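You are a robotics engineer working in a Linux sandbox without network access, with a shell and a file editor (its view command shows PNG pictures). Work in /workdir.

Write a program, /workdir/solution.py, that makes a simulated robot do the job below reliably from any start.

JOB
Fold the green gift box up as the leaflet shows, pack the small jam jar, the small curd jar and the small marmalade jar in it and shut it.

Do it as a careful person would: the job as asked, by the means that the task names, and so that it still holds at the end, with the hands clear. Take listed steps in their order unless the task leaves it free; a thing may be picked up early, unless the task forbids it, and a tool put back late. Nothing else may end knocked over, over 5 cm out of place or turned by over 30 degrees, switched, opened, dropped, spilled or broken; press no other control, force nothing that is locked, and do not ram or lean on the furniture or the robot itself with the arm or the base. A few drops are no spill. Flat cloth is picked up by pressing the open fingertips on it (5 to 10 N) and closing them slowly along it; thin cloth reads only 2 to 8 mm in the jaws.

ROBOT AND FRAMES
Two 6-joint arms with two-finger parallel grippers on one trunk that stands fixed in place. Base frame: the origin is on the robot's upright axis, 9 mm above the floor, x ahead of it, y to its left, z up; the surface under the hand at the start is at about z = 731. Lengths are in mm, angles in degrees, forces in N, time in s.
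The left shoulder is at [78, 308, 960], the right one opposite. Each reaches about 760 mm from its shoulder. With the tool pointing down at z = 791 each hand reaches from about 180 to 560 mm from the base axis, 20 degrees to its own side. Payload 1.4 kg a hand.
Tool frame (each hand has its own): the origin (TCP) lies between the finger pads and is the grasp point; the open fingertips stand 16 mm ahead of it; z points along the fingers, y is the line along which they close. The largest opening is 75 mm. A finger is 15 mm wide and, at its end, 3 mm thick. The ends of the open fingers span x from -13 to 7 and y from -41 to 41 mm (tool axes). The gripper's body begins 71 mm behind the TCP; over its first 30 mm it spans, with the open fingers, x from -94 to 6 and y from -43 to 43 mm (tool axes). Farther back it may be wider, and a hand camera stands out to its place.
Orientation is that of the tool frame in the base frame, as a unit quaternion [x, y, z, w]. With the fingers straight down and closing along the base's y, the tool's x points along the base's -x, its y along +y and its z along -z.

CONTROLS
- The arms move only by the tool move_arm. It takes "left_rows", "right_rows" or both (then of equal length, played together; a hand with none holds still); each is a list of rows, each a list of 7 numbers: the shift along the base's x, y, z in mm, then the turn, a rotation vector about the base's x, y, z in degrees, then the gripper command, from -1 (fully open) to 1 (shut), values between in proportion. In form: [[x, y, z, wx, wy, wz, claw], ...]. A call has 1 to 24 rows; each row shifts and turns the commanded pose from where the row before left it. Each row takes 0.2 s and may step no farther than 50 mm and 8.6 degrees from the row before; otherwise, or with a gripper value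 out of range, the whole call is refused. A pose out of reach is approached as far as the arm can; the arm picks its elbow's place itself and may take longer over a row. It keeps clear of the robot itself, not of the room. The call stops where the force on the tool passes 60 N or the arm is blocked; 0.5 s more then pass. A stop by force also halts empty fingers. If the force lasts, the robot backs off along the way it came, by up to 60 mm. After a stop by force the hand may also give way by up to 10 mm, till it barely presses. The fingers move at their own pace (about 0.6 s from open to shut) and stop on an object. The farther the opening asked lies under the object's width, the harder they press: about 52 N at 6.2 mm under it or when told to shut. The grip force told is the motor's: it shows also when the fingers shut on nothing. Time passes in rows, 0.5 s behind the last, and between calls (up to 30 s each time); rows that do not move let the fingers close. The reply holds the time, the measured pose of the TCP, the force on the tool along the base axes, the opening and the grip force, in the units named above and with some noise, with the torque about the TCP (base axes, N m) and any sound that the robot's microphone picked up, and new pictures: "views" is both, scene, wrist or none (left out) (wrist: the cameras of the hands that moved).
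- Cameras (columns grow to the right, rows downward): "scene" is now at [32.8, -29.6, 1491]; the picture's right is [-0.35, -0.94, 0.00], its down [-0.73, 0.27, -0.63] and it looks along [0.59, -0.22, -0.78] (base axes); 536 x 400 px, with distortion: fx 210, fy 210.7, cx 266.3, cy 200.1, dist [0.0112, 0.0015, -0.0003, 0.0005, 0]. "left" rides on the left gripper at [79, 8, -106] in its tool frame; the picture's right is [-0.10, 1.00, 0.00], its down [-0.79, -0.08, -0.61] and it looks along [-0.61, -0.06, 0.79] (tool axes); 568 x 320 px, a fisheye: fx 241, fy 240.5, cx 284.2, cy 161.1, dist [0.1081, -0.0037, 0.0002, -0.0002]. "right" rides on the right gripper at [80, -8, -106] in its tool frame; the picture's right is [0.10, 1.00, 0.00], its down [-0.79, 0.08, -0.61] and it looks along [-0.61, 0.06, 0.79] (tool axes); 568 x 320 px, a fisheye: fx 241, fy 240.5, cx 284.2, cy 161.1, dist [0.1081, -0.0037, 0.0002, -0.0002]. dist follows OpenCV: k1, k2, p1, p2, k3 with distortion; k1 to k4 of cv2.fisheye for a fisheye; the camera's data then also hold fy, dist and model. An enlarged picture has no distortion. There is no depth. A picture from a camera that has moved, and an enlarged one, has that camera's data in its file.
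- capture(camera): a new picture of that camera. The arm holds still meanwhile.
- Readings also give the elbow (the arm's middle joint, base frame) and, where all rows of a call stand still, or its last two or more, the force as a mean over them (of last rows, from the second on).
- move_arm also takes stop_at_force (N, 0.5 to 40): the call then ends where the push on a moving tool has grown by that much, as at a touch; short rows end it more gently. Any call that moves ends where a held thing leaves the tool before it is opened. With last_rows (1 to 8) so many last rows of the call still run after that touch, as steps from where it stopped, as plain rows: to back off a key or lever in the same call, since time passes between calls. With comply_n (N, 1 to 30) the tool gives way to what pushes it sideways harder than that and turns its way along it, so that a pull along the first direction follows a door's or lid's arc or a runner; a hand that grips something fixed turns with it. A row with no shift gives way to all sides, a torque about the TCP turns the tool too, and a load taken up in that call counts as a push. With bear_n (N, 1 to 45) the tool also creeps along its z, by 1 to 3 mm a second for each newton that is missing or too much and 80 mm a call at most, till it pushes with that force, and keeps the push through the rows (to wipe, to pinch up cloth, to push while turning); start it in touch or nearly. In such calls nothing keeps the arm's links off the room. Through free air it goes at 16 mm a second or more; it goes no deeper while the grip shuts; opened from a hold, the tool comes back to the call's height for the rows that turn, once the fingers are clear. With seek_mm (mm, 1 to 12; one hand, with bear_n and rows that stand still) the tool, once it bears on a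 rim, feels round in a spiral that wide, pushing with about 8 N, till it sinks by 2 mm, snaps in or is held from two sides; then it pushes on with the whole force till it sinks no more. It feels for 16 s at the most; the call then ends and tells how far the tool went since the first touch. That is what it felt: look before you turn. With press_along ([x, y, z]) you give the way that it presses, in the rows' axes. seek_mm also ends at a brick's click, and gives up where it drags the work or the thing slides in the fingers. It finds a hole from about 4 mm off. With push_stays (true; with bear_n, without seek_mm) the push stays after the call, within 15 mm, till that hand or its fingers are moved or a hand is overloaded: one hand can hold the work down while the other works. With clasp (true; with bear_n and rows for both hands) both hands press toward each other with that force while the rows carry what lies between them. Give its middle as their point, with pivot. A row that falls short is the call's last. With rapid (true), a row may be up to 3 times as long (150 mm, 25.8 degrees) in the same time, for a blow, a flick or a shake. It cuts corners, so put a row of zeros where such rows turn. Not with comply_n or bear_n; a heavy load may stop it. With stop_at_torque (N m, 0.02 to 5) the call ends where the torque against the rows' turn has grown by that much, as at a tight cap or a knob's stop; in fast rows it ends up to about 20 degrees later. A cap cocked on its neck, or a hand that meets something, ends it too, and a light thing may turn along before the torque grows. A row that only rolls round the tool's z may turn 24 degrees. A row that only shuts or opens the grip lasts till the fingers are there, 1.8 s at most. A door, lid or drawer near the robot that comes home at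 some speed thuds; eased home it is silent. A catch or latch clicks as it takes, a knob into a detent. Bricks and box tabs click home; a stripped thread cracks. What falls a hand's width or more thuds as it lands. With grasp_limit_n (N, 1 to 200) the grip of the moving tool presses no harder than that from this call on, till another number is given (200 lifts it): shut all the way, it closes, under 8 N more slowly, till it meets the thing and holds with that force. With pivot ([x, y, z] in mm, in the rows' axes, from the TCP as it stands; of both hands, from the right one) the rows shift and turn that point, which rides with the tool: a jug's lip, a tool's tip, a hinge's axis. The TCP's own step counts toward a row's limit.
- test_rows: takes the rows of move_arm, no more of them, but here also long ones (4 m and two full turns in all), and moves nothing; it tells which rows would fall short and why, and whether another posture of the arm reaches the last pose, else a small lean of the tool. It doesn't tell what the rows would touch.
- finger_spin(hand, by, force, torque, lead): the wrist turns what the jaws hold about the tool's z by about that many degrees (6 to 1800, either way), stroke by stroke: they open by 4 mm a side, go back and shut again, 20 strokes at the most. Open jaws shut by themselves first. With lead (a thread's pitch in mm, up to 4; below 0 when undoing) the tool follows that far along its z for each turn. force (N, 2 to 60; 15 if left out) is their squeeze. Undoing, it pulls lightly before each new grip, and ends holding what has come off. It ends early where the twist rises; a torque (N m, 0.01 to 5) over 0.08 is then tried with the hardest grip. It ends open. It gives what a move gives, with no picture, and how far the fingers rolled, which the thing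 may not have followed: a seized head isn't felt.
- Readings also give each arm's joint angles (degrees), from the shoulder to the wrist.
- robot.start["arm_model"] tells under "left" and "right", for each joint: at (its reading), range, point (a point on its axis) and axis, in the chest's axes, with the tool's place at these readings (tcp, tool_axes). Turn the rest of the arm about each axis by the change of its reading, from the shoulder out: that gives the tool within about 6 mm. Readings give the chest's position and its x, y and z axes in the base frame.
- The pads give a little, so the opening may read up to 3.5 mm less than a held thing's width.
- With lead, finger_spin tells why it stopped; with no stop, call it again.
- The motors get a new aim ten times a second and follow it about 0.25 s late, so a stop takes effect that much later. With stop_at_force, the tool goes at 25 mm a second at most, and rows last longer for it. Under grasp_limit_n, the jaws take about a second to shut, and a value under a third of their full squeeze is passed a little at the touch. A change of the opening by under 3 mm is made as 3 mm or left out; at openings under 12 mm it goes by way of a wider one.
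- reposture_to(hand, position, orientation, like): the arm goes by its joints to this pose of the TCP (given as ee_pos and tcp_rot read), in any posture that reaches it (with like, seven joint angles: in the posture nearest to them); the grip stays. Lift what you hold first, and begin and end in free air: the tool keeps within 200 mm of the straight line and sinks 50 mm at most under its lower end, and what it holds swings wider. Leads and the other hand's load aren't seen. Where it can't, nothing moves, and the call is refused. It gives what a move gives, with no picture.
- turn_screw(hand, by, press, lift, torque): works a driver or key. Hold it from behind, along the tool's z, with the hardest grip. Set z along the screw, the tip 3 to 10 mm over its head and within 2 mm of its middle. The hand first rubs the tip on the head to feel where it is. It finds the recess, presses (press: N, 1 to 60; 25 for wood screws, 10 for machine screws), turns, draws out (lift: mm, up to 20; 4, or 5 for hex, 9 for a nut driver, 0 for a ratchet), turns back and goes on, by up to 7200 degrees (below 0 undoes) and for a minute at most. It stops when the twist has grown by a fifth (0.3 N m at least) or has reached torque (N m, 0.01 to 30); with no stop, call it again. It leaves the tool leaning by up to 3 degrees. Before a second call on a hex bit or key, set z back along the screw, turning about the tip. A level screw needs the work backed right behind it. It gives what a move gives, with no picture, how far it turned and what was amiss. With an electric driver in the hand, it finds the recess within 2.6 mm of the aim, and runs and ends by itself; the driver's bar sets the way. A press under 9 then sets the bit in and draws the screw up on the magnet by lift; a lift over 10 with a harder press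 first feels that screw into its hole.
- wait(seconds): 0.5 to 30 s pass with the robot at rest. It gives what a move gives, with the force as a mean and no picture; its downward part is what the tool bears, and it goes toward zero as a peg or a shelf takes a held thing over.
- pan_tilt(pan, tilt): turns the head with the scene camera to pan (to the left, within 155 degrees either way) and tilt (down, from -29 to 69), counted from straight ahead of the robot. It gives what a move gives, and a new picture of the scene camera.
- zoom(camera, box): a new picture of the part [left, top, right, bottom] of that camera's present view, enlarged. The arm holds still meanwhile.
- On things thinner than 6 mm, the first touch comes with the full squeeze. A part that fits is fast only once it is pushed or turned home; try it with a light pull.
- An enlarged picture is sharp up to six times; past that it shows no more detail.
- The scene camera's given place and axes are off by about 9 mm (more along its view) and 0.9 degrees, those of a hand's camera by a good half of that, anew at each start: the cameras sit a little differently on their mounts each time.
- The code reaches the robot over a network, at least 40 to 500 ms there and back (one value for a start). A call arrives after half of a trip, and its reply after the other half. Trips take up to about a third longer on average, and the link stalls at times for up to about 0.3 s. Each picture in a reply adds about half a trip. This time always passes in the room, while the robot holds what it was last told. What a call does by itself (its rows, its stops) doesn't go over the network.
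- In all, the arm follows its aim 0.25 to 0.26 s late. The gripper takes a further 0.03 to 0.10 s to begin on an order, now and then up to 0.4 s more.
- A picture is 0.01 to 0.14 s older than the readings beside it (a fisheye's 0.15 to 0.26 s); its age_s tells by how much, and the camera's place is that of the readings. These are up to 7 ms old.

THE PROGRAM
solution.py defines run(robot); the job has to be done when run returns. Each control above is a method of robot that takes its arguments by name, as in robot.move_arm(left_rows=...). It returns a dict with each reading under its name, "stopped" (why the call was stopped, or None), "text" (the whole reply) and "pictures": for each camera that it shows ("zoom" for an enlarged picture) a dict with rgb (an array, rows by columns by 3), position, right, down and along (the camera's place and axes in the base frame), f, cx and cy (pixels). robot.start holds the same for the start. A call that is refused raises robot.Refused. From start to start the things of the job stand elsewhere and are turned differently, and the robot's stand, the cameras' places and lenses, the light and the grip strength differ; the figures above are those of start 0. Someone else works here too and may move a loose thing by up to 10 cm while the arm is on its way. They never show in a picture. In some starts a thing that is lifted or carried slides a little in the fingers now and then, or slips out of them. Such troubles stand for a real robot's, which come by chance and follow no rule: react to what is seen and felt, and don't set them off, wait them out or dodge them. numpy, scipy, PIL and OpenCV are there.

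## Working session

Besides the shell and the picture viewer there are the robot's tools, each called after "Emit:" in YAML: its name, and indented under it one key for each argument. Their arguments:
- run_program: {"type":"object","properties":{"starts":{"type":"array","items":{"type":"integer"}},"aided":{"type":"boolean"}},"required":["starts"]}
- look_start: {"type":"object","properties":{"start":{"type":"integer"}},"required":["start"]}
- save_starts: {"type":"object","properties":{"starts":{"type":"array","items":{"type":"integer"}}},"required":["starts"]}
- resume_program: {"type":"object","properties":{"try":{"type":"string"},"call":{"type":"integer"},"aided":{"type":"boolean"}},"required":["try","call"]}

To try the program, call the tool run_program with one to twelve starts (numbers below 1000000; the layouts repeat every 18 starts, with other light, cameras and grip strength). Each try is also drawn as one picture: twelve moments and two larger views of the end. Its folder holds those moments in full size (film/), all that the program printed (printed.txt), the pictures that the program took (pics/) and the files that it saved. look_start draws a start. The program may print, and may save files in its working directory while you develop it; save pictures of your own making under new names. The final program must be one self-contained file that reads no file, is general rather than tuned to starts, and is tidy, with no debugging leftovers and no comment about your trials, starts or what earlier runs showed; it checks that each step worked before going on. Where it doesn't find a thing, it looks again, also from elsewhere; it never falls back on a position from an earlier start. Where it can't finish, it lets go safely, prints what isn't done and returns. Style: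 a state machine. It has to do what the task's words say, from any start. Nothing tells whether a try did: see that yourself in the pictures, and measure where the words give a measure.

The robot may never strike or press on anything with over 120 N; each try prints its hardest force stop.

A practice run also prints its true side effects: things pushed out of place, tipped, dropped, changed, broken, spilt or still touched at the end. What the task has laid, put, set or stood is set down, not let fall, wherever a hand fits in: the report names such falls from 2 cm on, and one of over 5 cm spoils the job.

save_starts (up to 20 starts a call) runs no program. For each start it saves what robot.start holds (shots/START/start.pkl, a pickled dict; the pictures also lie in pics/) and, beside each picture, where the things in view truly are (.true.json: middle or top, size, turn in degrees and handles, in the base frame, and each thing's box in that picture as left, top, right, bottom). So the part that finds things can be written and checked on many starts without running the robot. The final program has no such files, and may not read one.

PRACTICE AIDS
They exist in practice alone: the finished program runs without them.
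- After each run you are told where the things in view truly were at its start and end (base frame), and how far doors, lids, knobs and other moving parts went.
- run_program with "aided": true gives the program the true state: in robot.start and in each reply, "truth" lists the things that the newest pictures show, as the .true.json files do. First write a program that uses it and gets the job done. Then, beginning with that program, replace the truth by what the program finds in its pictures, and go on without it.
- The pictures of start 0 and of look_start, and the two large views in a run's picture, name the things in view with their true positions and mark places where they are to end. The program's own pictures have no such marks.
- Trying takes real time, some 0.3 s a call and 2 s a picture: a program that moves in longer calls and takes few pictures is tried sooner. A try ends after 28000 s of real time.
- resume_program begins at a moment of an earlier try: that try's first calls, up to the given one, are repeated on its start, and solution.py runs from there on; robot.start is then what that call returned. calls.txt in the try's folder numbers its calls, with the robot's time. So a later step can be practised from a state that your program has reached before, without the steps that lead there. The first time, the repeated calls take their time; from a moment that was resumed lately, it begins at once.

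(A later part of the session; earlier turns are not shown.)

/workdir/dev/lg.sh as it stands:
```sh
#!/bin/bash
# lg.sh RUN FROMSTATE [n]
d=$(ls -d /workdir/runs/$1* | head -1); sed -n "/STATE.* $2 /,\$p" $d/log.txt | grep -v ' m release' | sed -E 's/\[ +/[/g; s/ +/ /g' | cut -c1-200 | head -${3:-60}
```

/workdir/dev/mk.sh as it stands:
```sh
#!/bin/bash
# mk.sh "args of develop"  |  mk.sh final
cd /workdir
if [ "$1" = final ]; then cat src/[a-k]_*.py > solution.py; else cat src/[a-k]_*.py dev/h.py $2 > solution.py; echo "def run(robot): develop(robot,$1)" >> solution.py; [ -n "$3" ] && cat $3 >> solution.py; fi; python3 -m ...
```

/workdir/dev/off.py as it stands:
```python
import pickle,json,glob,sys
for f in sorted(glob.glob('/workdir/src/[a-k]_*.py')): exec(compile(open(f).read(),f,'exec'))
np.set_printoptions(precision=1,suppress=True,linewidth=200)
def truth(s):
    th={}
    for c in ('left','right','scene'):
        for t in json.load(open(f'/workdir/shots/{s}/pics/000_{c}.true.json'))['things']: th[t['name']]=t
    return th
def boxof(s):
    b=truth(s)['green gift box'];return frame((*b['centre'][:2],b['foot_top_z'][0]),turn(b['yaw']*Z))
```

```bash
cd /workdir; for d in runs/139_* runs/140_* runs/142* runs/143_*; do echo "$(basename $d): $(grep -E 'STATE.*LEFT_ROLL' $d/log.txt | head -1 | grep -oE '(lbe|lfe|lo|back)=[0-9]+' | tr '\n' ' ') | $(grep 'look roll_side' $d/log.txt | grep front= | head -2 | sed -E 's/.*look roll_side (.) .*(front=[^ ]+ back=[^ ]+).* ([lr]o=[^ ]+).*/\1 \2 \3/' | tr '\n' ' ')"; done
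```

```text
139_start72: lo=36 lfe=90 lbe=79  | l front=86 back=85/86 lo=36/36 r front=89/90 back=89 ro=37/36 
139_start74: lo=36 lfe=90 lbe=80  | l front=84 back=85/87 lo=35/35 r front=89/90 back=89 ro=36/37 
139_start75: lo=37 lfe=90 lbe=83  | l front=85 back=85/87 lo=37/37 r front=89/90 back=90/88 ro=37/36 
139_start76:  | 
139_start77:  | 
139_start78:  | 
139_start80: lo=36 lfe=90 lbe=80  | l front=89 back=85/86 lo=36/36 r front=90/90 back=88/88 ro=36/36 
139_start81: lo=36 lfe=89 lbe=81  | l front=84 back=85/86 lo=36/36 r front=89/91 back=88 ro=36/36 
139_start82: lo=37 lfe=89 lbe=80  | l front=85 back=85/86 lo=36/37 r front=90/91 back=88/88 ro=37/36 
139_start83: lo=36 lfe=90 lbe=84  | l front=86 back=84/86 lo=35/36 r front=90/91 back=89 ro=36/35 
139_start84: lo=36 lfe=90 lbe=82  | l front=88 back=85/87 lo=36/36 r front=89/90 back=88 ro=36/35 
139_start87: lo=37 lfe=89 lbe=80  | l front=85 back=85/87 lo=35/35 r front=89/91 back=88 ro=37/36 
140_start59: lo=36 lfe=89 back=68  | l front=85 back=87/90 lo=28/28 l front=84 back=87/88 lo=41/39 
140_start75: lo=37 lfe=90 back=72  | l front=85 back=85/87 lo=36/36 r front=89/90 back=89/88 ro=37/36 
140_start76:  | 
140_start77: lo=37 lfe=90 lbe=81  | l front=86/87 back=90/93 lo=36/36 l front=86 back=90/93 lo=50/50 
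140_start78: lo=36 lfe=91 lbe=79  | l front=87 back=91/93 lo=35/35 l front=86 back=91/93 lo=50/50 
140_start80: lo=37 lfe=90 lbe=81  | l front=85 back=85/86 lo=37/36 r front=88/90 back=89 ro=35/35 
140_start88: lo=37 lfe=89 lbe=80  | l front=85 back=85/87 lo=36/36 r front=88/90 back=89 ro=37/36 
140_start89: lo=36 lfe=89 lbe=81  | l front=84 back=84/86 lo=36/36 r front=90/91 back=89/88 ro=36/35 
140_start91: lo=37 lfe=90 lbe=84  | l front=85 back=85/87 lo=36/37 r front=88/91 back=88 ro=35/35 
140_start93: lo=36 lfe=90 lbe=82  | l front=85 back=84/86 lo=36/36 r front=89/90 back=88/88 ro=37/36 
142_start78: lo=36 lfe=91 lbe=79  | l front=88/88 back=84/84 lo=37/34 r front=89/90 back=88/88 ro=37/36 
143_start100: lo=37 lfe=91 lbe=83  | l front=89/90 back=84/84 lo=36/36 r front=89/90 back=89 ro=37/36 
143_start101: lo=36 lfe=91 lbe=83  | l front=89/89 back=84/84 lo=35/35 r front=90/90 back=89 ro=36/36 
143_start102: lo=37 lfe=90 lbe=81  | l front=86/88 back=84/84 lo=32/14 
143_start59: lo=36 lfe=89 lbe=79  | l front=88/88 back=84/84 lo=30/14 
143_start76: lo=37 lfe=91 lbe=82  | l front=92/90 back=83/83 lo=36/36 r front=90/90 back=88 ro=36/36 
143_start91: lo=36 lfe=90 lbe=85  | l front=86/88 back=86/85 lo=37/35 r front=88/90 back=89 ro=36/36 
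143_start94: lo=36 lfe=89 lbe=82  | l front=85/88 back=85/85 lo=36/34 r front=88/90 back=90 ro=35/35 
143_start95: lo=37 lfe=90 lbe=81  | l front=89/90 back=78/79 lo=35/35 l front=88/90 back=79/79 lo=52/50 
143_start96: lo=37 lfe=90 lbe=82  | l front=87/88 back=87/84 lo=38/35 r front=89/90 back=90 ro=36/36 
143_start97:  | 
143_start98: lo=37 lfe=90 lbe=81  | l front=86/87 back=84/83 lo=34/33 r front=89/90 back=89 ro=35/35 
143_start99: lo=36 lfe=89 lbe=81  | l front=86/88 back=84/84 lo=31/13 
```

```bash
cd /workdir; cat dev/lv.py; python3 dev/lv.py 143_start99 63 65 66 67; cat dev/split.py dev/split2.py
```

```text
# usage: lv.py run i j ... : overlays of looks (red: before, yellow: after)
exec(open('/workdir/dev/off.py').read())
def getpic(L):
    p=Picture.__new__(Picture);p.__dict__.update(L['pic']);p.rgb=p.rgb.astype(np.float32);return p
def after(L,change=None):
    c=L['out'][0] if change is None else change
    return nudged(L['camera'],c),{**L['folds'],**{n:L['folds'][n]+d for n,d in zip(L['free'],c[6:])}}
def draw(p,*states,S=2):
    im=cv2.resize(np.clip(p.rgb,0,255).astype(np.uint8),None,fx=S,fy=S,interpolation=cv2.INTER_CUBIC)
    for (cam,folds),col in zip(states,((255,0,0),(255,255,0))):
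        for x,y in green_outline(p,cam,folds)[:,4:6]: cv2.circle(im,(int((x+.5)*S),int((y+.5)*S)),1,col,-1)
    return im
if __name__=='__main__':
    Ls=pickle.load(open(glob.glob(f'/workdir/runs/{sys.argv[1]}*/looks.pkl')[0],'rb'))
    ims=[draw(getpic(Ls[int(i)]),(Ls[int(i)]['camera'],Ls[int(i)]['folds']),after(Ls[int(i)])) for i in sys.argv[2:]]
    im=np.concatenate(ims,0)
    cv2.imwrite('/workdir/view/lv.png',im[...,::-1])

SPLIT={}
def _go(s,hand,*goals,**a):
    who=sys._getframe(1).f_code.co_name
    if who not in SPLIT: return s.move({hand:goals},**a)
    for g in goals:
        s.move({hand:[g]},**a);r=s.call('capture',camera=SPLIT[who]);log('      >',s.n,s.state())
        if SPLIT.get('save'): cv2.imwrite(f'/workdir/view/s{s.n}.png',s.close_up(carry(s.box,np.concatenate(box_outlines(s.folds)))).rgb.clip(0,255).astype(np.uint8)[...,::-1])
Dev.go=_go

# goal-by-goal truth for two-handed moves: SPLIT2={func: camera}
SPLIT2={}
_move=Dev.move
def move(s,paths,**a):
    who=s.who()
    if who not in SPLIT2 or len(paths)<2: return _move(s,paths,**a)
    for gs in zip(*paths.values()):
        _move(s,{h:[g] for h,g in zip(paths,gs)},**a);s.call('capture',camera=SPLIT2[who]);log('      >',s.n,s.state())
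Dev.move=move
```

View /workdir/view/lv.png

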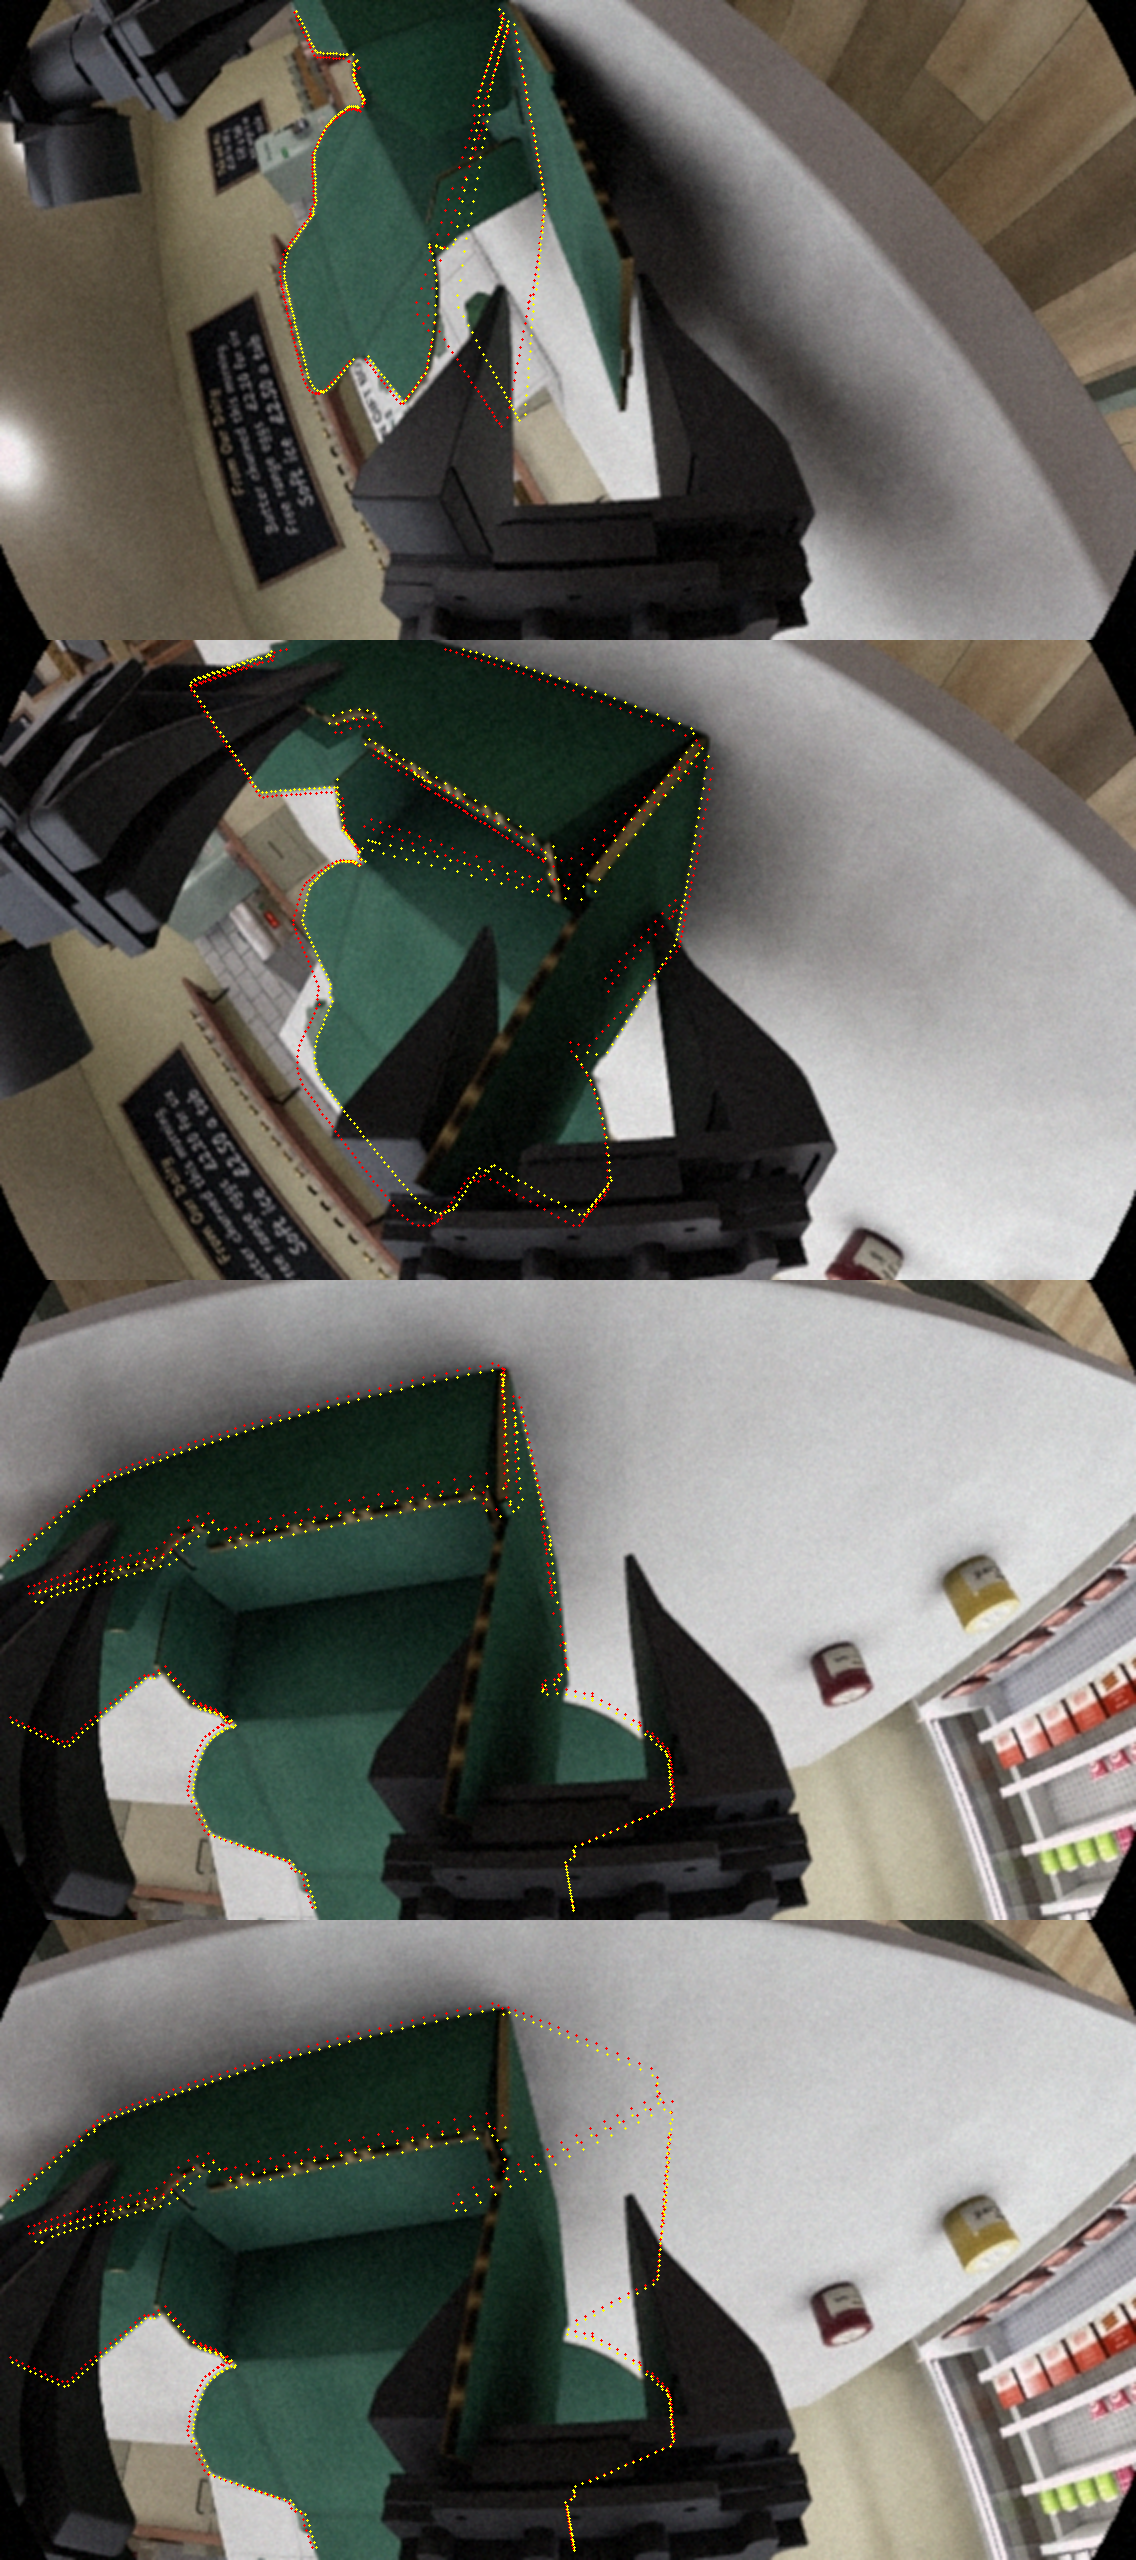

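```bash
cd /workdir; for s in 76 101; do echo "=== $s"; dev/lg.sh 143_start$s LID 75 | grep -v 'm let_go\|m lift_off' | cut -c1-150 | head -52; done; for s in 91 94 96 98 100; do grep -m5 -A5 'look roll_side l.*front' runs/143_start$s/log.txt | sed -n '2p;4p' | sed -E 's/ +/ /g' | cut -c1-70; done
```

```text
=== 76
STATE 528 LID box 419 5 -91 rw=53 lw=54 rt=94 lt=94 ro=90 rfe=89 lo=90 lfe=89 ri=85 li=86 rbe=90
 529 m lower_lid L[-189 -16 141] lag[-1 1 -1] F[0 0 0] w0.0 R[189 -15 139] lag[1 0 1] F[0 0 0] w35.8
 530 m press L[-88 -6 79] lag[0 2 1] F[0 0 -1] w0.0
 531 look press l #102 317/325 err[-7.6 2. ] 0.0
 532 m press L[-89 -4 65] lag[1 0 1] F[1 0 -3] w0.0
 533 m press L[-92 -8 59] lag[4 4 7] F[0 0 -25] w0.0
 534 m clamp_wing R[163 64 125] lag[1 0 -1] F[0 1 0] w44.8
 535 look clamp_wing r #103 140/155 err[-8.4 1.7] -0.1 lid=-20/-21 rw=53/53
 536 m clamp_wing R[56 47 121] lag[-4 -6 6] F[-2 -2 -1] w25.2
 537 m unclamp_wing R[189 -16 139] lag[1 1 1] F[1 0 1] w45.5
 538 look unclamp_wing r #104 251/284 err[-8.3 2.4] -0.3 lid=-19/-20 rw=75/76
 541 m lead_wings_in L[-192 -14 140] lag[2 -1 0] F[0 0 0] w0.0
 542 m pinch_front R[44 -53 83] lag[1 1 2] F[0 0 0] w36.5
 543 look pinch_front r #106 188/207 err[-8.6 3.4] -0.2 front=90/90
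 544 m pinch_front R[44 -53 38] lag[1 2 1] F[0 0 -1] w36.5
 545 m pinch_front R[45 -53 37] lag[0 2 3] F[0 0 0] w2.5
 546 m hold_front R[48 -56 34] lag[-3 4 6] F[1 0 -11] w2.5
 547 m clamp_wing L[-165 66 125] lag[1 -1 -2] F[0 0 0] w46.1
 548 look clamp_wing l #107 131/143 err[-6.3 2.7] -0.1 lid=-20 lw=54/54
 549 m clamp_wing L[-54 46 121] lag[3 -5 6] F[2 -1 -1] w24.8
 553 m clamp_wing R[163 46 127] lag[1 -2 0] F[1 0 1] w45.5
 554 look clamp_wing r #108 167/185 err[-6.2 1.5] -0.5 lid=-9/-12 lw=148/139 rw=77/76
 555 m clamp_wing R[52 42 122] lag[0 -2 5] F[-1 0 -1] w25.0
 556 look lead_wings_in r #110 136/154 err[-8.5 1.9] -0.1 lid=-11/-14
 557 m lead_wings_in L[-52 -7 85] lag[0 1 6] F[1 0 -2] w24.8 R[53 -7 85] lag[-1 2 7] F[0 -1 -2] w25.2
 558 m unclamp_wing L[-191 -13 142] lag[1 -2 -2] F[0 0 0] w46.4
 559 look unclamp_wing l #111 151/168 err[-7.8 -0. ] -0.2 lid=39/38 lw=87/88
 560 m press L[-88 -4 79] lag[0 0 1] F[0 0 -1] w0.0
 561 look press l #112 182/215 err[-7.5 -0.5] -0.2
 562 m press L[-90 -7 65] lag[2 3 1] F[1 1 -4] w0.0
 563 m press L[-92 -9 61] lag[4 5 5] F[1 0 -26] w0.0
 564 m lower_lid R[75 -14 68] lag[1 -11 -2] F[1 -1 -2] w69.7
 565 m lower_lid R[191 -14 139] lag[-1 -1 1] F[0 0 1] w69.7
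 566 look lower_lid r #113 203/236 err[-9.7 -0. ] 0.3 lid=27/28 flap=69/68 rw=88/86
!! Trying to lower the lid with its wings inside: the lid panel stands at 27 degrees.
STATE 576 RECOVER box 362 4 -110 flap=68 lw=87 lt=94 lid=26 rw=86 lo=90 li=86 lfe=90 lbe=90 rt=94 front=90
 577 m search_box L[-374 -244 240] lag[1 1 0] F[0 0 0] w14.0 R[455 54 240] lag[0 0 0] F[0 0 0] w74.5
 579 look search_box s #115 227/241 err[-5.9 3.3] 0.1 lid=25 lw=87/87 rw=88/86
 580 m look_at_lid L[-190 -12 140] lag[0 -3 0] F[0 0 0] w14.0 R[190 -15 139] lag[0 0 1] F[0 0 0] w74.5
 ! 581 right hand out of reach, approached as far as the arm can: row 5 (row 5: the arm would meet the robot's body; short by 7.0 mm and 3.0 degrees)
 581 m look_at_lid R[140 12 52] lag[10 -37 -12] F[0 0 0] w74.5
!! Trying to find the box again: a move was stopped: out of reach.
STATE 589 RECOVER box 362 4 -110 rw=86 rt=94 ro=90 ri=85 rfe=90 flap=68 lid=26 lw=87 front=90 back=91 lt=94
 590 m search_box L[-370 -248 240] lag[-1 1 0] F[0 0 0] w28.1 R[459 49 237] lag[-2 3 3] F[-1 0 3] w74.5
 592 LOST search_box #121 [(38, 183), (39, 107), (46, 110), (41, 108), (38, 194), (41, 173), (43, 184), (45, 107), (43, 111), (41, 105), (41, 195), (4
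!! Trying to find the box again: the box doesn't look as it should.
STATE 598 RECOVER box 362 4 -110 rw=86 rt=94 lw=87 lt=94
 599 m search_box L[-554 61 239] lag[-1 1 1] F[0 0 -2] w41.9 R[292 -185 239] lag[-1 2 1] F[0 0 1] w74.5
!! Trying to find the box again: the box isn't in view.
STATE 606 RECOVER box 362 4 -110 rw=86 lw=87 rt=94 lt=94
 607 m search_box L[-554 61 239] lag[-1 1 1] F[0 0 -1] w56.0 R[291 -185 240] lag[0 2 0] F[0 0 0] w74.5
 609 look search_box s #133 239/258 err[-6. 3.6] 0.1 lid=29 lw=86/87 rw=88/86
=== 101
STATE 538 LID box 449 -6 -92 rw=54 lw=53 rt=94 lt=94 ro=90 rfe=89 lo=90 ri=85 li=85 flap=68 lid=-19
 539 m lower_lid L[-189 -15 142] lag[-1 0 -2] F[0 0 0] w0.0 R[189 -16 140] lag[1 1 0] F[0 0 0] w35.7
 540 m press L[-90 -4 80] lag[2 0 0] F[1 0 -2] w0.0
 541 look press l #109 263/283 err[-9.4 -1.2] -0.0
 542 m press L[-91 -6 65] lag[3 2 1] F[1 0 -3] w0.0
 543 m press L[-93 -9 59] lag[5 5 7] F[1 0 -25] w0.0
 544 m clamp_wing R[165 65 125] lag[0 -1 -1] F[0 0 0] w44.8
 545 look clamp_wing r #110 133/156 err[-9.5 -1.6] -0.5 lid=-20/-20 rw=53/54
 546 m clamp_wing R[56 48 121] lag[-5 -7 6] F[-2 -2 -1] w25.2
 547 m unclamp_wing R[189 -16 140] lag[1 1 0] F[0 1 0] w46.5
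 548 look unclamp_wing r #111 239/297 err[-9.9 0.5] -0.4 lid=-17/-19 rw=73/74
 551 m lead_wings_in L[-192 -15 137] lag[2 0 3] F[0 0 1] w0.0
 552 m pinch_front R[44 -53 84] lag[1 0 1] F[-1 0 -1] w37.4
 553 look pinch_front r #113 123/153 err[-9.2 0.5] -0.6 front=89/90
 554 m pinch_front R[43 -54 38] lag[2 2 1] F[0 0 -1] w37.4
 555 m pinch_front R[43 -53 38] lag[2 1 1] F[0 0 0] w2.4
 556 m hold_front R[45 -57 35] lag[0 5 4] F[1 0 -12] w2.4
 557 m clamp_wing L[-166 68 126] lag[1 -4 -1] F[1 0 0] w45.8
 558 look clamp_wing l #114 124/140 err[-8.8 -1.1] -0.3 lid=-20/-20 lw=53/53
 559 m clamp_wing L[-53 45 123] lag[1 -5 4] F[1 -1 -1] w24.8
 563 m clamp_wing R[163 44 128] lag[1 -1 0] F[1 0 1] w45.5
 564 look clamp_wing r #115 169/182 err[-7.3 -1.8] -1.3 lid=-12/-13 rw=73/74
 565 m clamp_wing R[51 41 122] lag[1 0 6] F[0 -1 -1] w24.8
 566 look lead_wings_in r #117 105/140 err[-8.8 -1.9] -0.8 lid=-11/-16
 567 m lead_wings_in L[-52 -7 84] lag[1 2 8] F[2 0 -2] w24.8 R[53 -8 84] lag[-2 3 7] F[-1 0 -3] w24.8
 568 m unclamp_wing L[-190 -12 142] lag[0 -3 -2] F[0 0 0] w46.2
 569 look unclamp_wing l #118 172/185 err[-11.3 -3.9] -0.6 lid=36/36 lw=88/89
 570 m press L[-88 -5 80] lag[0 1 0] F[1 0 -2] w0.0
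 571 look press l #119 221/257 err[-10.1 -3.5] -0.7
 572 m press L[-90 -8 66] lag[2 4 0] F[2 0 -4] w0.0
 573 m press L[-92 -9 61] lag[4 5 5] F[1 0 -26] w0.0
 574 m lower_lid R[74 -11 70] lag[2 -14 -4] F[1 -2 -2] w70.0
 575 m lower_lid R[191 -14 139] lag[-1 -1 1] F[0 0 0] w69.6
 576 look lower_lid r #120 128/182 err[-12.8 -4.9] -0.5 lid=20/20 flap=68/68 rw=88/86
!! Trying to lower the lid with its wings inside: the lid panel stands at 20 degrees.
STATE 586 RECOVER box 381 4 -112 flap=68 lw=89 lt=94 lid=17 rw=86 lo=90 li=85 rt=94 front=90 back=91 ro=90
 587 m search_box L[-356 -278 241] lag[0 0 -1] F[0 -1 -1] w14.0 R[456 59 239] lag[0 0 1] F[0 0 0] w74.5
 589 look search_box s #122 288/307 err[-9.1 -1.5] -0.0 lid=20 lw=89/89 rw=88/86
 590 m look_at_lid L[-192 -15 140] lag[2 0 0] F[1 0 -1] w14.0 R[189 -14 141] lag[1 -1 -1] F[0 0 0] w74.5
 ! 591 right hand out of reach, approached as far as the arm can: row 7 (row 7: the arm would meet the robot's body; short by 15.0 mm and 4.0 degrees)
 591 m look_at_lid R[141 0 40] lag[9 -25 0] F[0 0 0] w74.5
!! Trying to find the box again: a move was stopped: out of reach.
 ! 598 right hand out of reach, approached as far as the arm can: row 1 (row 1: the arm would meet the robot's body; short by 13.0 mm and 0.0 degrees)
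 ! 599 right hand out of reach, approached as far as the arm can: row 1 (row 1: the arm would meet the robot's body; short by 18.0 mm and 0.0 degrees)
STATE 599 RECOVER box 381 4 -112 ro=90 rt=94 ri=85 rfe=90 rw=86 front=90 back=91 lid=17 flap=68 lw=89 li=85
 600 m search_box L[-358 -277 245] lag[-2 0 -5] F[-2 -1 -4] w28.0 R[456 50 242] lag[0 3 -2] F[0 0 0] w74.5
!! Trying to find the box again: the box isn't in view.
STATE 607 RECOVER box 381 4 -112 rw=86 rt=94
 608 m search_box L[-360 -277 240] lag[1 0 0] F[0 0 -1] w42.0 R[456 55 240] lag[0 -2 0] F[0 0 0] w74.5
!! Trying to find the box again: the box isn't in view.
 ! 612 left hand out of reach, approached as far as the arm can: row 3 (row 3: joint 4 at its end (1 is at the shoulder); short by 4.0 mm and 0.0 degr
STATE 615 RECOVER box 381 4 -112 rw=86 rt=94 lw=89
 314 m roll_side L[-78 -11 54] lag[1 9 4] F[ 2 1 -5] w51.4 R[ 47 -59 3
 316 m roll_side L[-82 -3 12] lag[2 6 0] F[ 1 1 -5] w29.4 R[ 45 -55 36
 335 m roll_side L[-78 -12 55] lag[0 9 4] F[ 2 1 -5] w51.4 R[ 49 -63 3
 337 m roll_side L[-80 -3 11] lag[0 6 2] F[ 1 1 -4] w30.2 R[ 47 -59 34
 339 m roll_side L[-77 -13 55] lag[-1 10 3] F[ 3 1 -5] w51.4 R[ 49 -64
 341 m roll_side L[-80 -4 15] lag[ 0 7 -2] F[ 0 2 -7] w29.0 R[ 46 -60 
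 338 m roll_side L[-77 -12 51] lag[ 0 10 8] F[ 1 0 -3] w51.0 R[ 48 -62
 340 m roll_side L[-81 -5 9] lag[1 8 4] F[ 1 1 -3] w28.6 R[ 46 -58 36]
 336 m roll_side L[-78 -11 53] lag[0 9 5] F[ 2 0 -3] w51.1 R[ 48 -55 3
 338 m roll_side L[-80 -3 6] lag[0 6 6] F[ 1 0 -2] w29.8 R[ 48 -54 36]
```

```bash
cd /workdir; grep -A1 'STATE.*CLEAR' runs/143_start97/log.txt | cut -c1-200; dev/lg.sh 143_start97 PLACE 40 | cut -c1-170; sed -n '/def slide_blank\|def place_blank/,$p' src/g_plan.py | head -5; grep -n '^def \|^class ' src/g_plan.py src/i_jars.py
```

```text
STATE 8 CLEAR box 508 75 138  jam[387, 382, 764] cur[610, 376, 764] mar[662, -124, 764]
  plan [445.   0.] -172 [440.  15.] -90 table 345 14 [-645.  595.] [ 470. -289.  116.]
STATE 40 PLACE box 506 76 138 jam[391, 443, 764] cur[610, 376, 764] mar[650, -253, 764]
 41 m slide_blank L[1 -123 71] lag[-1 0 1] F[0 0 0] w0.0 R[-94 217 72] lag[1 2 -2] F[0 0 -1] w0.0
 42 look slide_blank l #3 194/197 err[-0.8 -7.8] 0.3
 43 look slide_blank r #4 261/267 err[-0.8 -7.4] 0.3
 44 m slide_blank L[0 -121 14] lag[0 -2 0] F[0 0 -1] w0.0 R[-95 220 12] lag[2 -1 0] F[0 0 -2] w0.0
 45 m slide_blank L[5 -120 1] lag[-5 -3 1] F[-1 0 -5] w0.0 R[-92 221 -1] lag[-1 -2 1] F[0 0 -4] w0.0
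 46 m glide L[3 -116 1] lag[-3 8 -1] F[0 4 -4] w0.0 R[-74 206 0] lag[-8 5 -1] F[2 -2 -4] w0.0
 47 m glide L[6 -113 2] lag[0 12 -1] F[1 5 -4] w0.0 R[-81 208 0] lag[-11 5 -1] F[-2 0 -3] w0.0
 48 m glide L[7 -110 1] lag[-1 8 -1] F[2 5 -5] w0.0 R[-84 208 0] lag[-8 5 -1] F[-3 0 -3] w0.0
 49 m glide L[10 -101 1] lag[1 6 -1] F[2 5 -5] w0.0 R[-94 210 0] lag[-7 4 -1] F[-3 0 -3] w0.0
 50 m glide L[13 -94 1] lag[4 5 -1] F[3 5 -4] w0.0 R[-111 212 -1] lag[1 3 -1] F[-2 -1 -3] w0.0
 51 m glide L[19 -83 1] lag[5 2 -2] F[4 6 -4] w0.0 R[-120 212 0] lag[2 3 -1] F[-2 -1 -3] w0.0
 52 m glide L[37 -68 0] lag[-7 -6 -1] F[2 5 -5] w0.0 R[-128 214 0] lag[2 2 -1] F[-2 -1 -3] w0.0
 53 m glide L[44 -64 0] lag[-8 -3 -1] F[2 4 -5] w0.0 R[-130 213 0] lag[-4 2 -1] F[-2 -1 -3] w0.0
 54 m glide L[44 -64 0] lag[-2 5 -2] F[2 5 -4] w0.0 R[-138 212 0] lag[-3 2 -1] F[-3 -1 -2] w0.0
 55 m glide L[48 -51 0] lag[1 -1 -2] F[2 5 -4] w0.0 R[-151 209 0] lag[3 4 -1] F[-3 -1 -3] w0.0
 56 m glide L[51 -43 0] lag[3 0 -2] F[2 4 -4] w0.0 R[-160 205 0] lag[5 6 -1] F[-2 -1 -2] w0.0
 57 m glide L[56 -34 0] lag[3 -1 -2] F[2 4 -4] w0.0 R[-160 205 0] lag[-1 4 -1] F[-2 -1 -3] w0.0
 58 m glide L[59 -25 1] lag[6 -2 -2] F[2 4 -4] w0.0 R[-161 205 0] lag[-6 2 -1] F[-2 -1 -3] w0.0
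 59 m glide L[63 -16 1] lag[8 -3 -2] F[2 4 -4] w0.0 R[-170 198 1] lag[-3 5 -2] F[-2 -2 -3] w0.0
 60 m glide L[67 -5 1] lag[9 -4 -2] F[2 4 -4] w0.0 R[-173 196 0] lag[-5 4 -2] F[-2 -2 -3] w0.0
 61 m glide L[71 4 1] lag[10 -4 -2] F[2 4 -4] w0.0 R[-178 192 0] lag[-4 6 -2] F[-2 -2 -3] w0.0
 62 m glide L[76 16 1] lag[10 -7 -2] F[2 4 -4] w0.0 R[-181 189 1] lag[-6 5 -2] F[-2 -2 -3] w0.0
 63 m glide L[79 23 1] lag[12 -4 -3] F[2 4 -4] w0.0 R[-185 183 1] lag[-5 7 -2] F[-2 -2 -3] w0.0
 64 m glide L[84 36 1] lag[12 -8 -3] F[2 4 -4] w0.0 R[-188 179 1] lag[-6 7 -2] F[-2 -2 -2] w0.0
 65 m glide L[87 42 1] lag[13 -4 -3] F[2 4 -4] w0.0 R[-191 174 1] lag[-5 8 -2] F[-1 -2 -3] w0.0
 ! 66 heard: thud
 66 m slide_blank L[89 42 81] lag[-1 0 0] F[0 0 2] w0.0 R[-191 173 83] lag[0 0 -2] F[0 -1 0] w0.0
 67 LOST slide_blank #5 [(13, 289), (19, 316)] box 252 -63 21 t156 
!! Trying to slide the blank within reach: the box doesn't look as it should.
STATE 75 RECOVER box 253 -63 21 t156 
 76 m search_box L[105 -464 239] lag[0 1 1] F[0 0 0] w14.0 R[239 408 242] lag[-2 -1 -2] F[0 0 -1] w14.0
!! Trying to find the box again: the box isn't in view.
STATE 83 RECOVER box 253 -63 21 t156 
 84 m search_box L[106 -463 240] lag[-1 0 0] F[0 0 -2] w28.1 R[236 409 238] lag[1 -1 2] F[0 0 -1] w28.1
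!! Trying to find the box again: the box isn't in view.
STATE 91 RECOVER box 253 -63 21 t156 
 92 m search_box L[106 -462 239] lag[-1 -1 1] F[0 0 -1] w42.1 R[239 407 239] lag[-1 1 1] F[0 0 -1] w42.1
!! Trying to find the box again: the box isn't in view.
STATE 99 RECOVER box 253 -63 21 t156 
def slide_blank(rig, corners, path):
    def pose(hand, place, seated):
        return inverse(rig.box) @ gliding(hand, place, corners[hand][seated])

    rig.travel({hand: Goal(up(pose(hand, rig.box, 0), 70), 0) for hand in HANDS})
src/g_plan.py:5:class Plan(NamedTuple):
src/g_plan.py:21:def offset(place, other):
src/g_plan.py:26:def blank_path(table, first, last):
src/g_plan.py:38:def make_plan(table, blank):
src/g_plan.py:55:def work_area(table, blank, plan):
src/g_plan.py:63:def hull(points):
src/g_plan.py:67:def gap_to(area, point):
src/g_plan.py:83:def gliding(hand, place, spot):
src/g_plan.py:90:class Style(NamedTuple):
src/g_plan.py:101:def can_glide(table, pair, first, last, style):
src/g_plan.py:122:class Slide(NamedTuple):
src/g_plan.py:128:def remoteness(place, target):
src/g_plan.py:132:def possible_slides(table, blank, target, style):
src/g_plan.py:146:def best_slide(table, blank, target):
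src/g_plan.py:159:def spanned_by(a, b):
src/g_plan.py:164:def slide_blank(rig, corners, path):
src/g_plan.py:207:def place_blank(job):
src/i_jars.py:10:def hand_for(point):
src/i_jars.py:14:def in_box(rig, jar):
src/i_jars.py:18:def spots_in_box(rig, jars):
src/i_jars.py:22:def slots_for(spots):
src/i_jars.py:26:def jars_on_table(job):
src/i_jars.py:53:def grasp_comfort(table, hand, pose, others):
src/i_jars.py:62:def jar_grasp(table, hand, middle, others, destination):
src/i_jars.py:72:def sight_jar(rig, hand, middle, others):
src/i_jars.py:87:def take_jar(rig, table, hand, middle, others, destination):
src/i_jars.py:105:def holds_jar(rig, hand):
src/i_jars.py:109:def require_jar(rig, hand):
src/i_jars.py:113:def set_down(rig, hand, pose, clear, tolerance=20):
src/i_jars.py:121:def carrying(rig, hand, origin):
src/i_jars.py:132:def parking_spot(table, room, middle, others):
src/i_jars.py:141:def move_jar(rig, table, middle, spot, others):
src/i_jars.py:155:def park_jars(job, area, reach):
src/i_jars.py:169:def clear_jars(job):
src/i_jars.py:173:def pack_jar(job, middle, others):
src/i_jars.py:194:def shift_jar(rig, spot, slot):
src/i_jars.py:211:def arrange_jars(job):
src/i_jars.py:227:def pack_jars(job):
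```

```bash
cd /workdir; cat > /tmp/x.py <<'E'
E
cat dev/split.py dev/split2.py > /tmp/x.py; echo "SPLIT.update(lower_lid='scene',unclamp_wing='scene');SPLIT2.update(lead_wings_in='scene');TRACE.update(clamp_wing='scene',let_go='scene')" >> /tmp/x.py; dev/mk.sh "resume=('143_start101',538),until='TUCK',most=1" /tmp/x.py
```

```text
(no output)
```

Emit:
resume_program:
  try: "143_start101"
  call: 538
  aided: true

```text
start 101: the program ran to its end; ended at 1290 s after 85 calls; force stops 0; side effects: none; picture: runs/144_start101/film.png
truly, at the start (base frame, mm): green gift box middle [405.0, 220.0, 733.0], turned 92.0 degrees; small jam jar middle [177.0, 507.0, 751.0], turned -39.0 degrees; green gift box inside top [401.0, 220.0, 734.0], turned 92.0 degrees; small curd jar middle [273.0, 519.0, 751.0], turned 24.0 degrees; small marmalade jar middle [306.0, 60.0, 751.0], turned -60.0 degrees; green gift box left lid wing middle [244.0, 110.0, 733.0], turned to 0.0 degrees (shut 90.0, open 0.0); green gift box left back ear middle [327.0, 105.0, 733.0], turned to 0.0 degrees (shut 90.0, open 0.0); green gift box left inner wall middle [411.0, 26.0, 733.0], turned to -0.0 degrees (shut 90.0, open 0.0); green gift box left wall top middle [410.0, 60.0, 733.0], turned to -0.0 degrees (shut 90.0, open 0.0); green gift box left outer wall middle [409.0, 95.0, 733.0], turned to -0.0 degrees (shut 90.0, open 0.0); green gift box right lid wing middle [238.0, 320.0, 733.0], turned to 0.0 degrees (shut 90.0, open 0.0); green gift box lid middle [241.0, 215.0, 733.0], turned to -0.0 degrees (shut 90.0, open 0.0); green gift box back wall middle [322.0, 218.0, 733.0], turned to -0.0 degrees (shut 90.0, open 0.0); green gift box right back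 ear middle [321.0, 330.0, 733.0], turned to 0.0 degrees (shut 90.0, open 0.0); green gift box tuck flap middle [163.0, 213.0, 733.0], turned to -0.0 degrees (shut 90.0, open 0.0); green gift box left front ear middle [490.0, 110.0, 733.0], turned to -0.0 degrees (shut 90.0, open 0.0)
truly, at the end (base frame, mm): green gift box middle [380.0, 9.0, 733.0], turned -115.0 degrees; small jam jar middle [366.0, 7.0, 754.0], turned 146.0 degrees; green gift box inside top [384.0, 8.0, 734.0], turned -115.0 degrees; small curd jar middle [365.0, -47.0, 754.0], turned -133.0 degrees; small marmalade jar middle [399.0, 49.0, 754.0], turned -125.0 degrees; green gift box tuck flap middle [375.0, 11.0, 894.0], turned to 67.7 degrees (shut 90.0, open 0.0); green gift box left lid wing middle [428.0, 77.0, 837.0], turned to 91.0 degrees (shut 90.0, open 0.0); green gift box left wall top middle [418.0, 91.0, 796.0], turned to 94.9 degrees (shut 90.0, open 0.0); green gift box lid middle [413.0, -6.0, 844.0], turned to 15.7 degrees (shut 90.0, open 0.0); green gift box right lid wing middle [358.0, -73.0, 837.0], turned to 85.0 degrees (shut 90.0, open 0.0); green gift box left outer wall middle [419.0, 94.0, 765.0], turned to 89.6 degrees (shut 90.0, open 0.0); green gift box left inner wall middle [416.0, 88.0, 765.0], turned to 84.5 degrees (shut 90.0, open 0.0); green gift box left front ear middle [392.0, 103.0, 763.0], turned to 89.5 degrees (shut 90.0, open 0.0); green gift box right wall top middle [342.0, -73.0, 796.0], turned to 94.2 degrees (shut 90.0, open 0.0); green gift box front wall middle [333.0, 31.0, 764.0], turned to 90.1 degrees (shut 90.0, open 0.0); green gift box back wall middle [426.0, -12.0, 765.0], turned to 90.7 degrees (shut 90.0, open 0.0)
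truly, parts that move: green gift box left lid wing turns from 90 (shut) to 0 (open) degrees: 0 at the start, -1.4 to 153.2 on the way, 91 at the end; green gift box left back ear turns from 90 (shut) to 0 (open) degrees: 0 at the start, -74.2 to 159.8 on the way, 89.5 at the end; green gift box left inner wall turns from 90 (shut) to 0 (open) degrees: -0 at the start, -0 to 99.9 on the way, 84.5 at the end; green gift box left wall top turns from 90 (shut) to 0 (open) degrees: -0 at the start, -0.1 to 98.2 on the way, 94.9 at the end; green gift box left outer wall turns from 90 (shut) to 0 (open) degrees: -0 at the start, -0 to 90.4 on the way, 89.6 at the end; green gift box right lid wing turns from 90 (shut) to 0 (open) degrees: 0 at the start, 0 to 144.6 on the way, 85 at the end; green gift box lid turns from 90 (shut) to 0 (open) degrees: -0 at the start, -72.4 to 52.8 on the way, 15.7 at the end; green gift box back wall turns from 90 (shut) to 0 (open) degrees: -0 at the start, -0 to 160.4 on the way, 90.7 at the end
Trying to lower the lid with its wings inside: the lid panel stands at 18 degrees.
```

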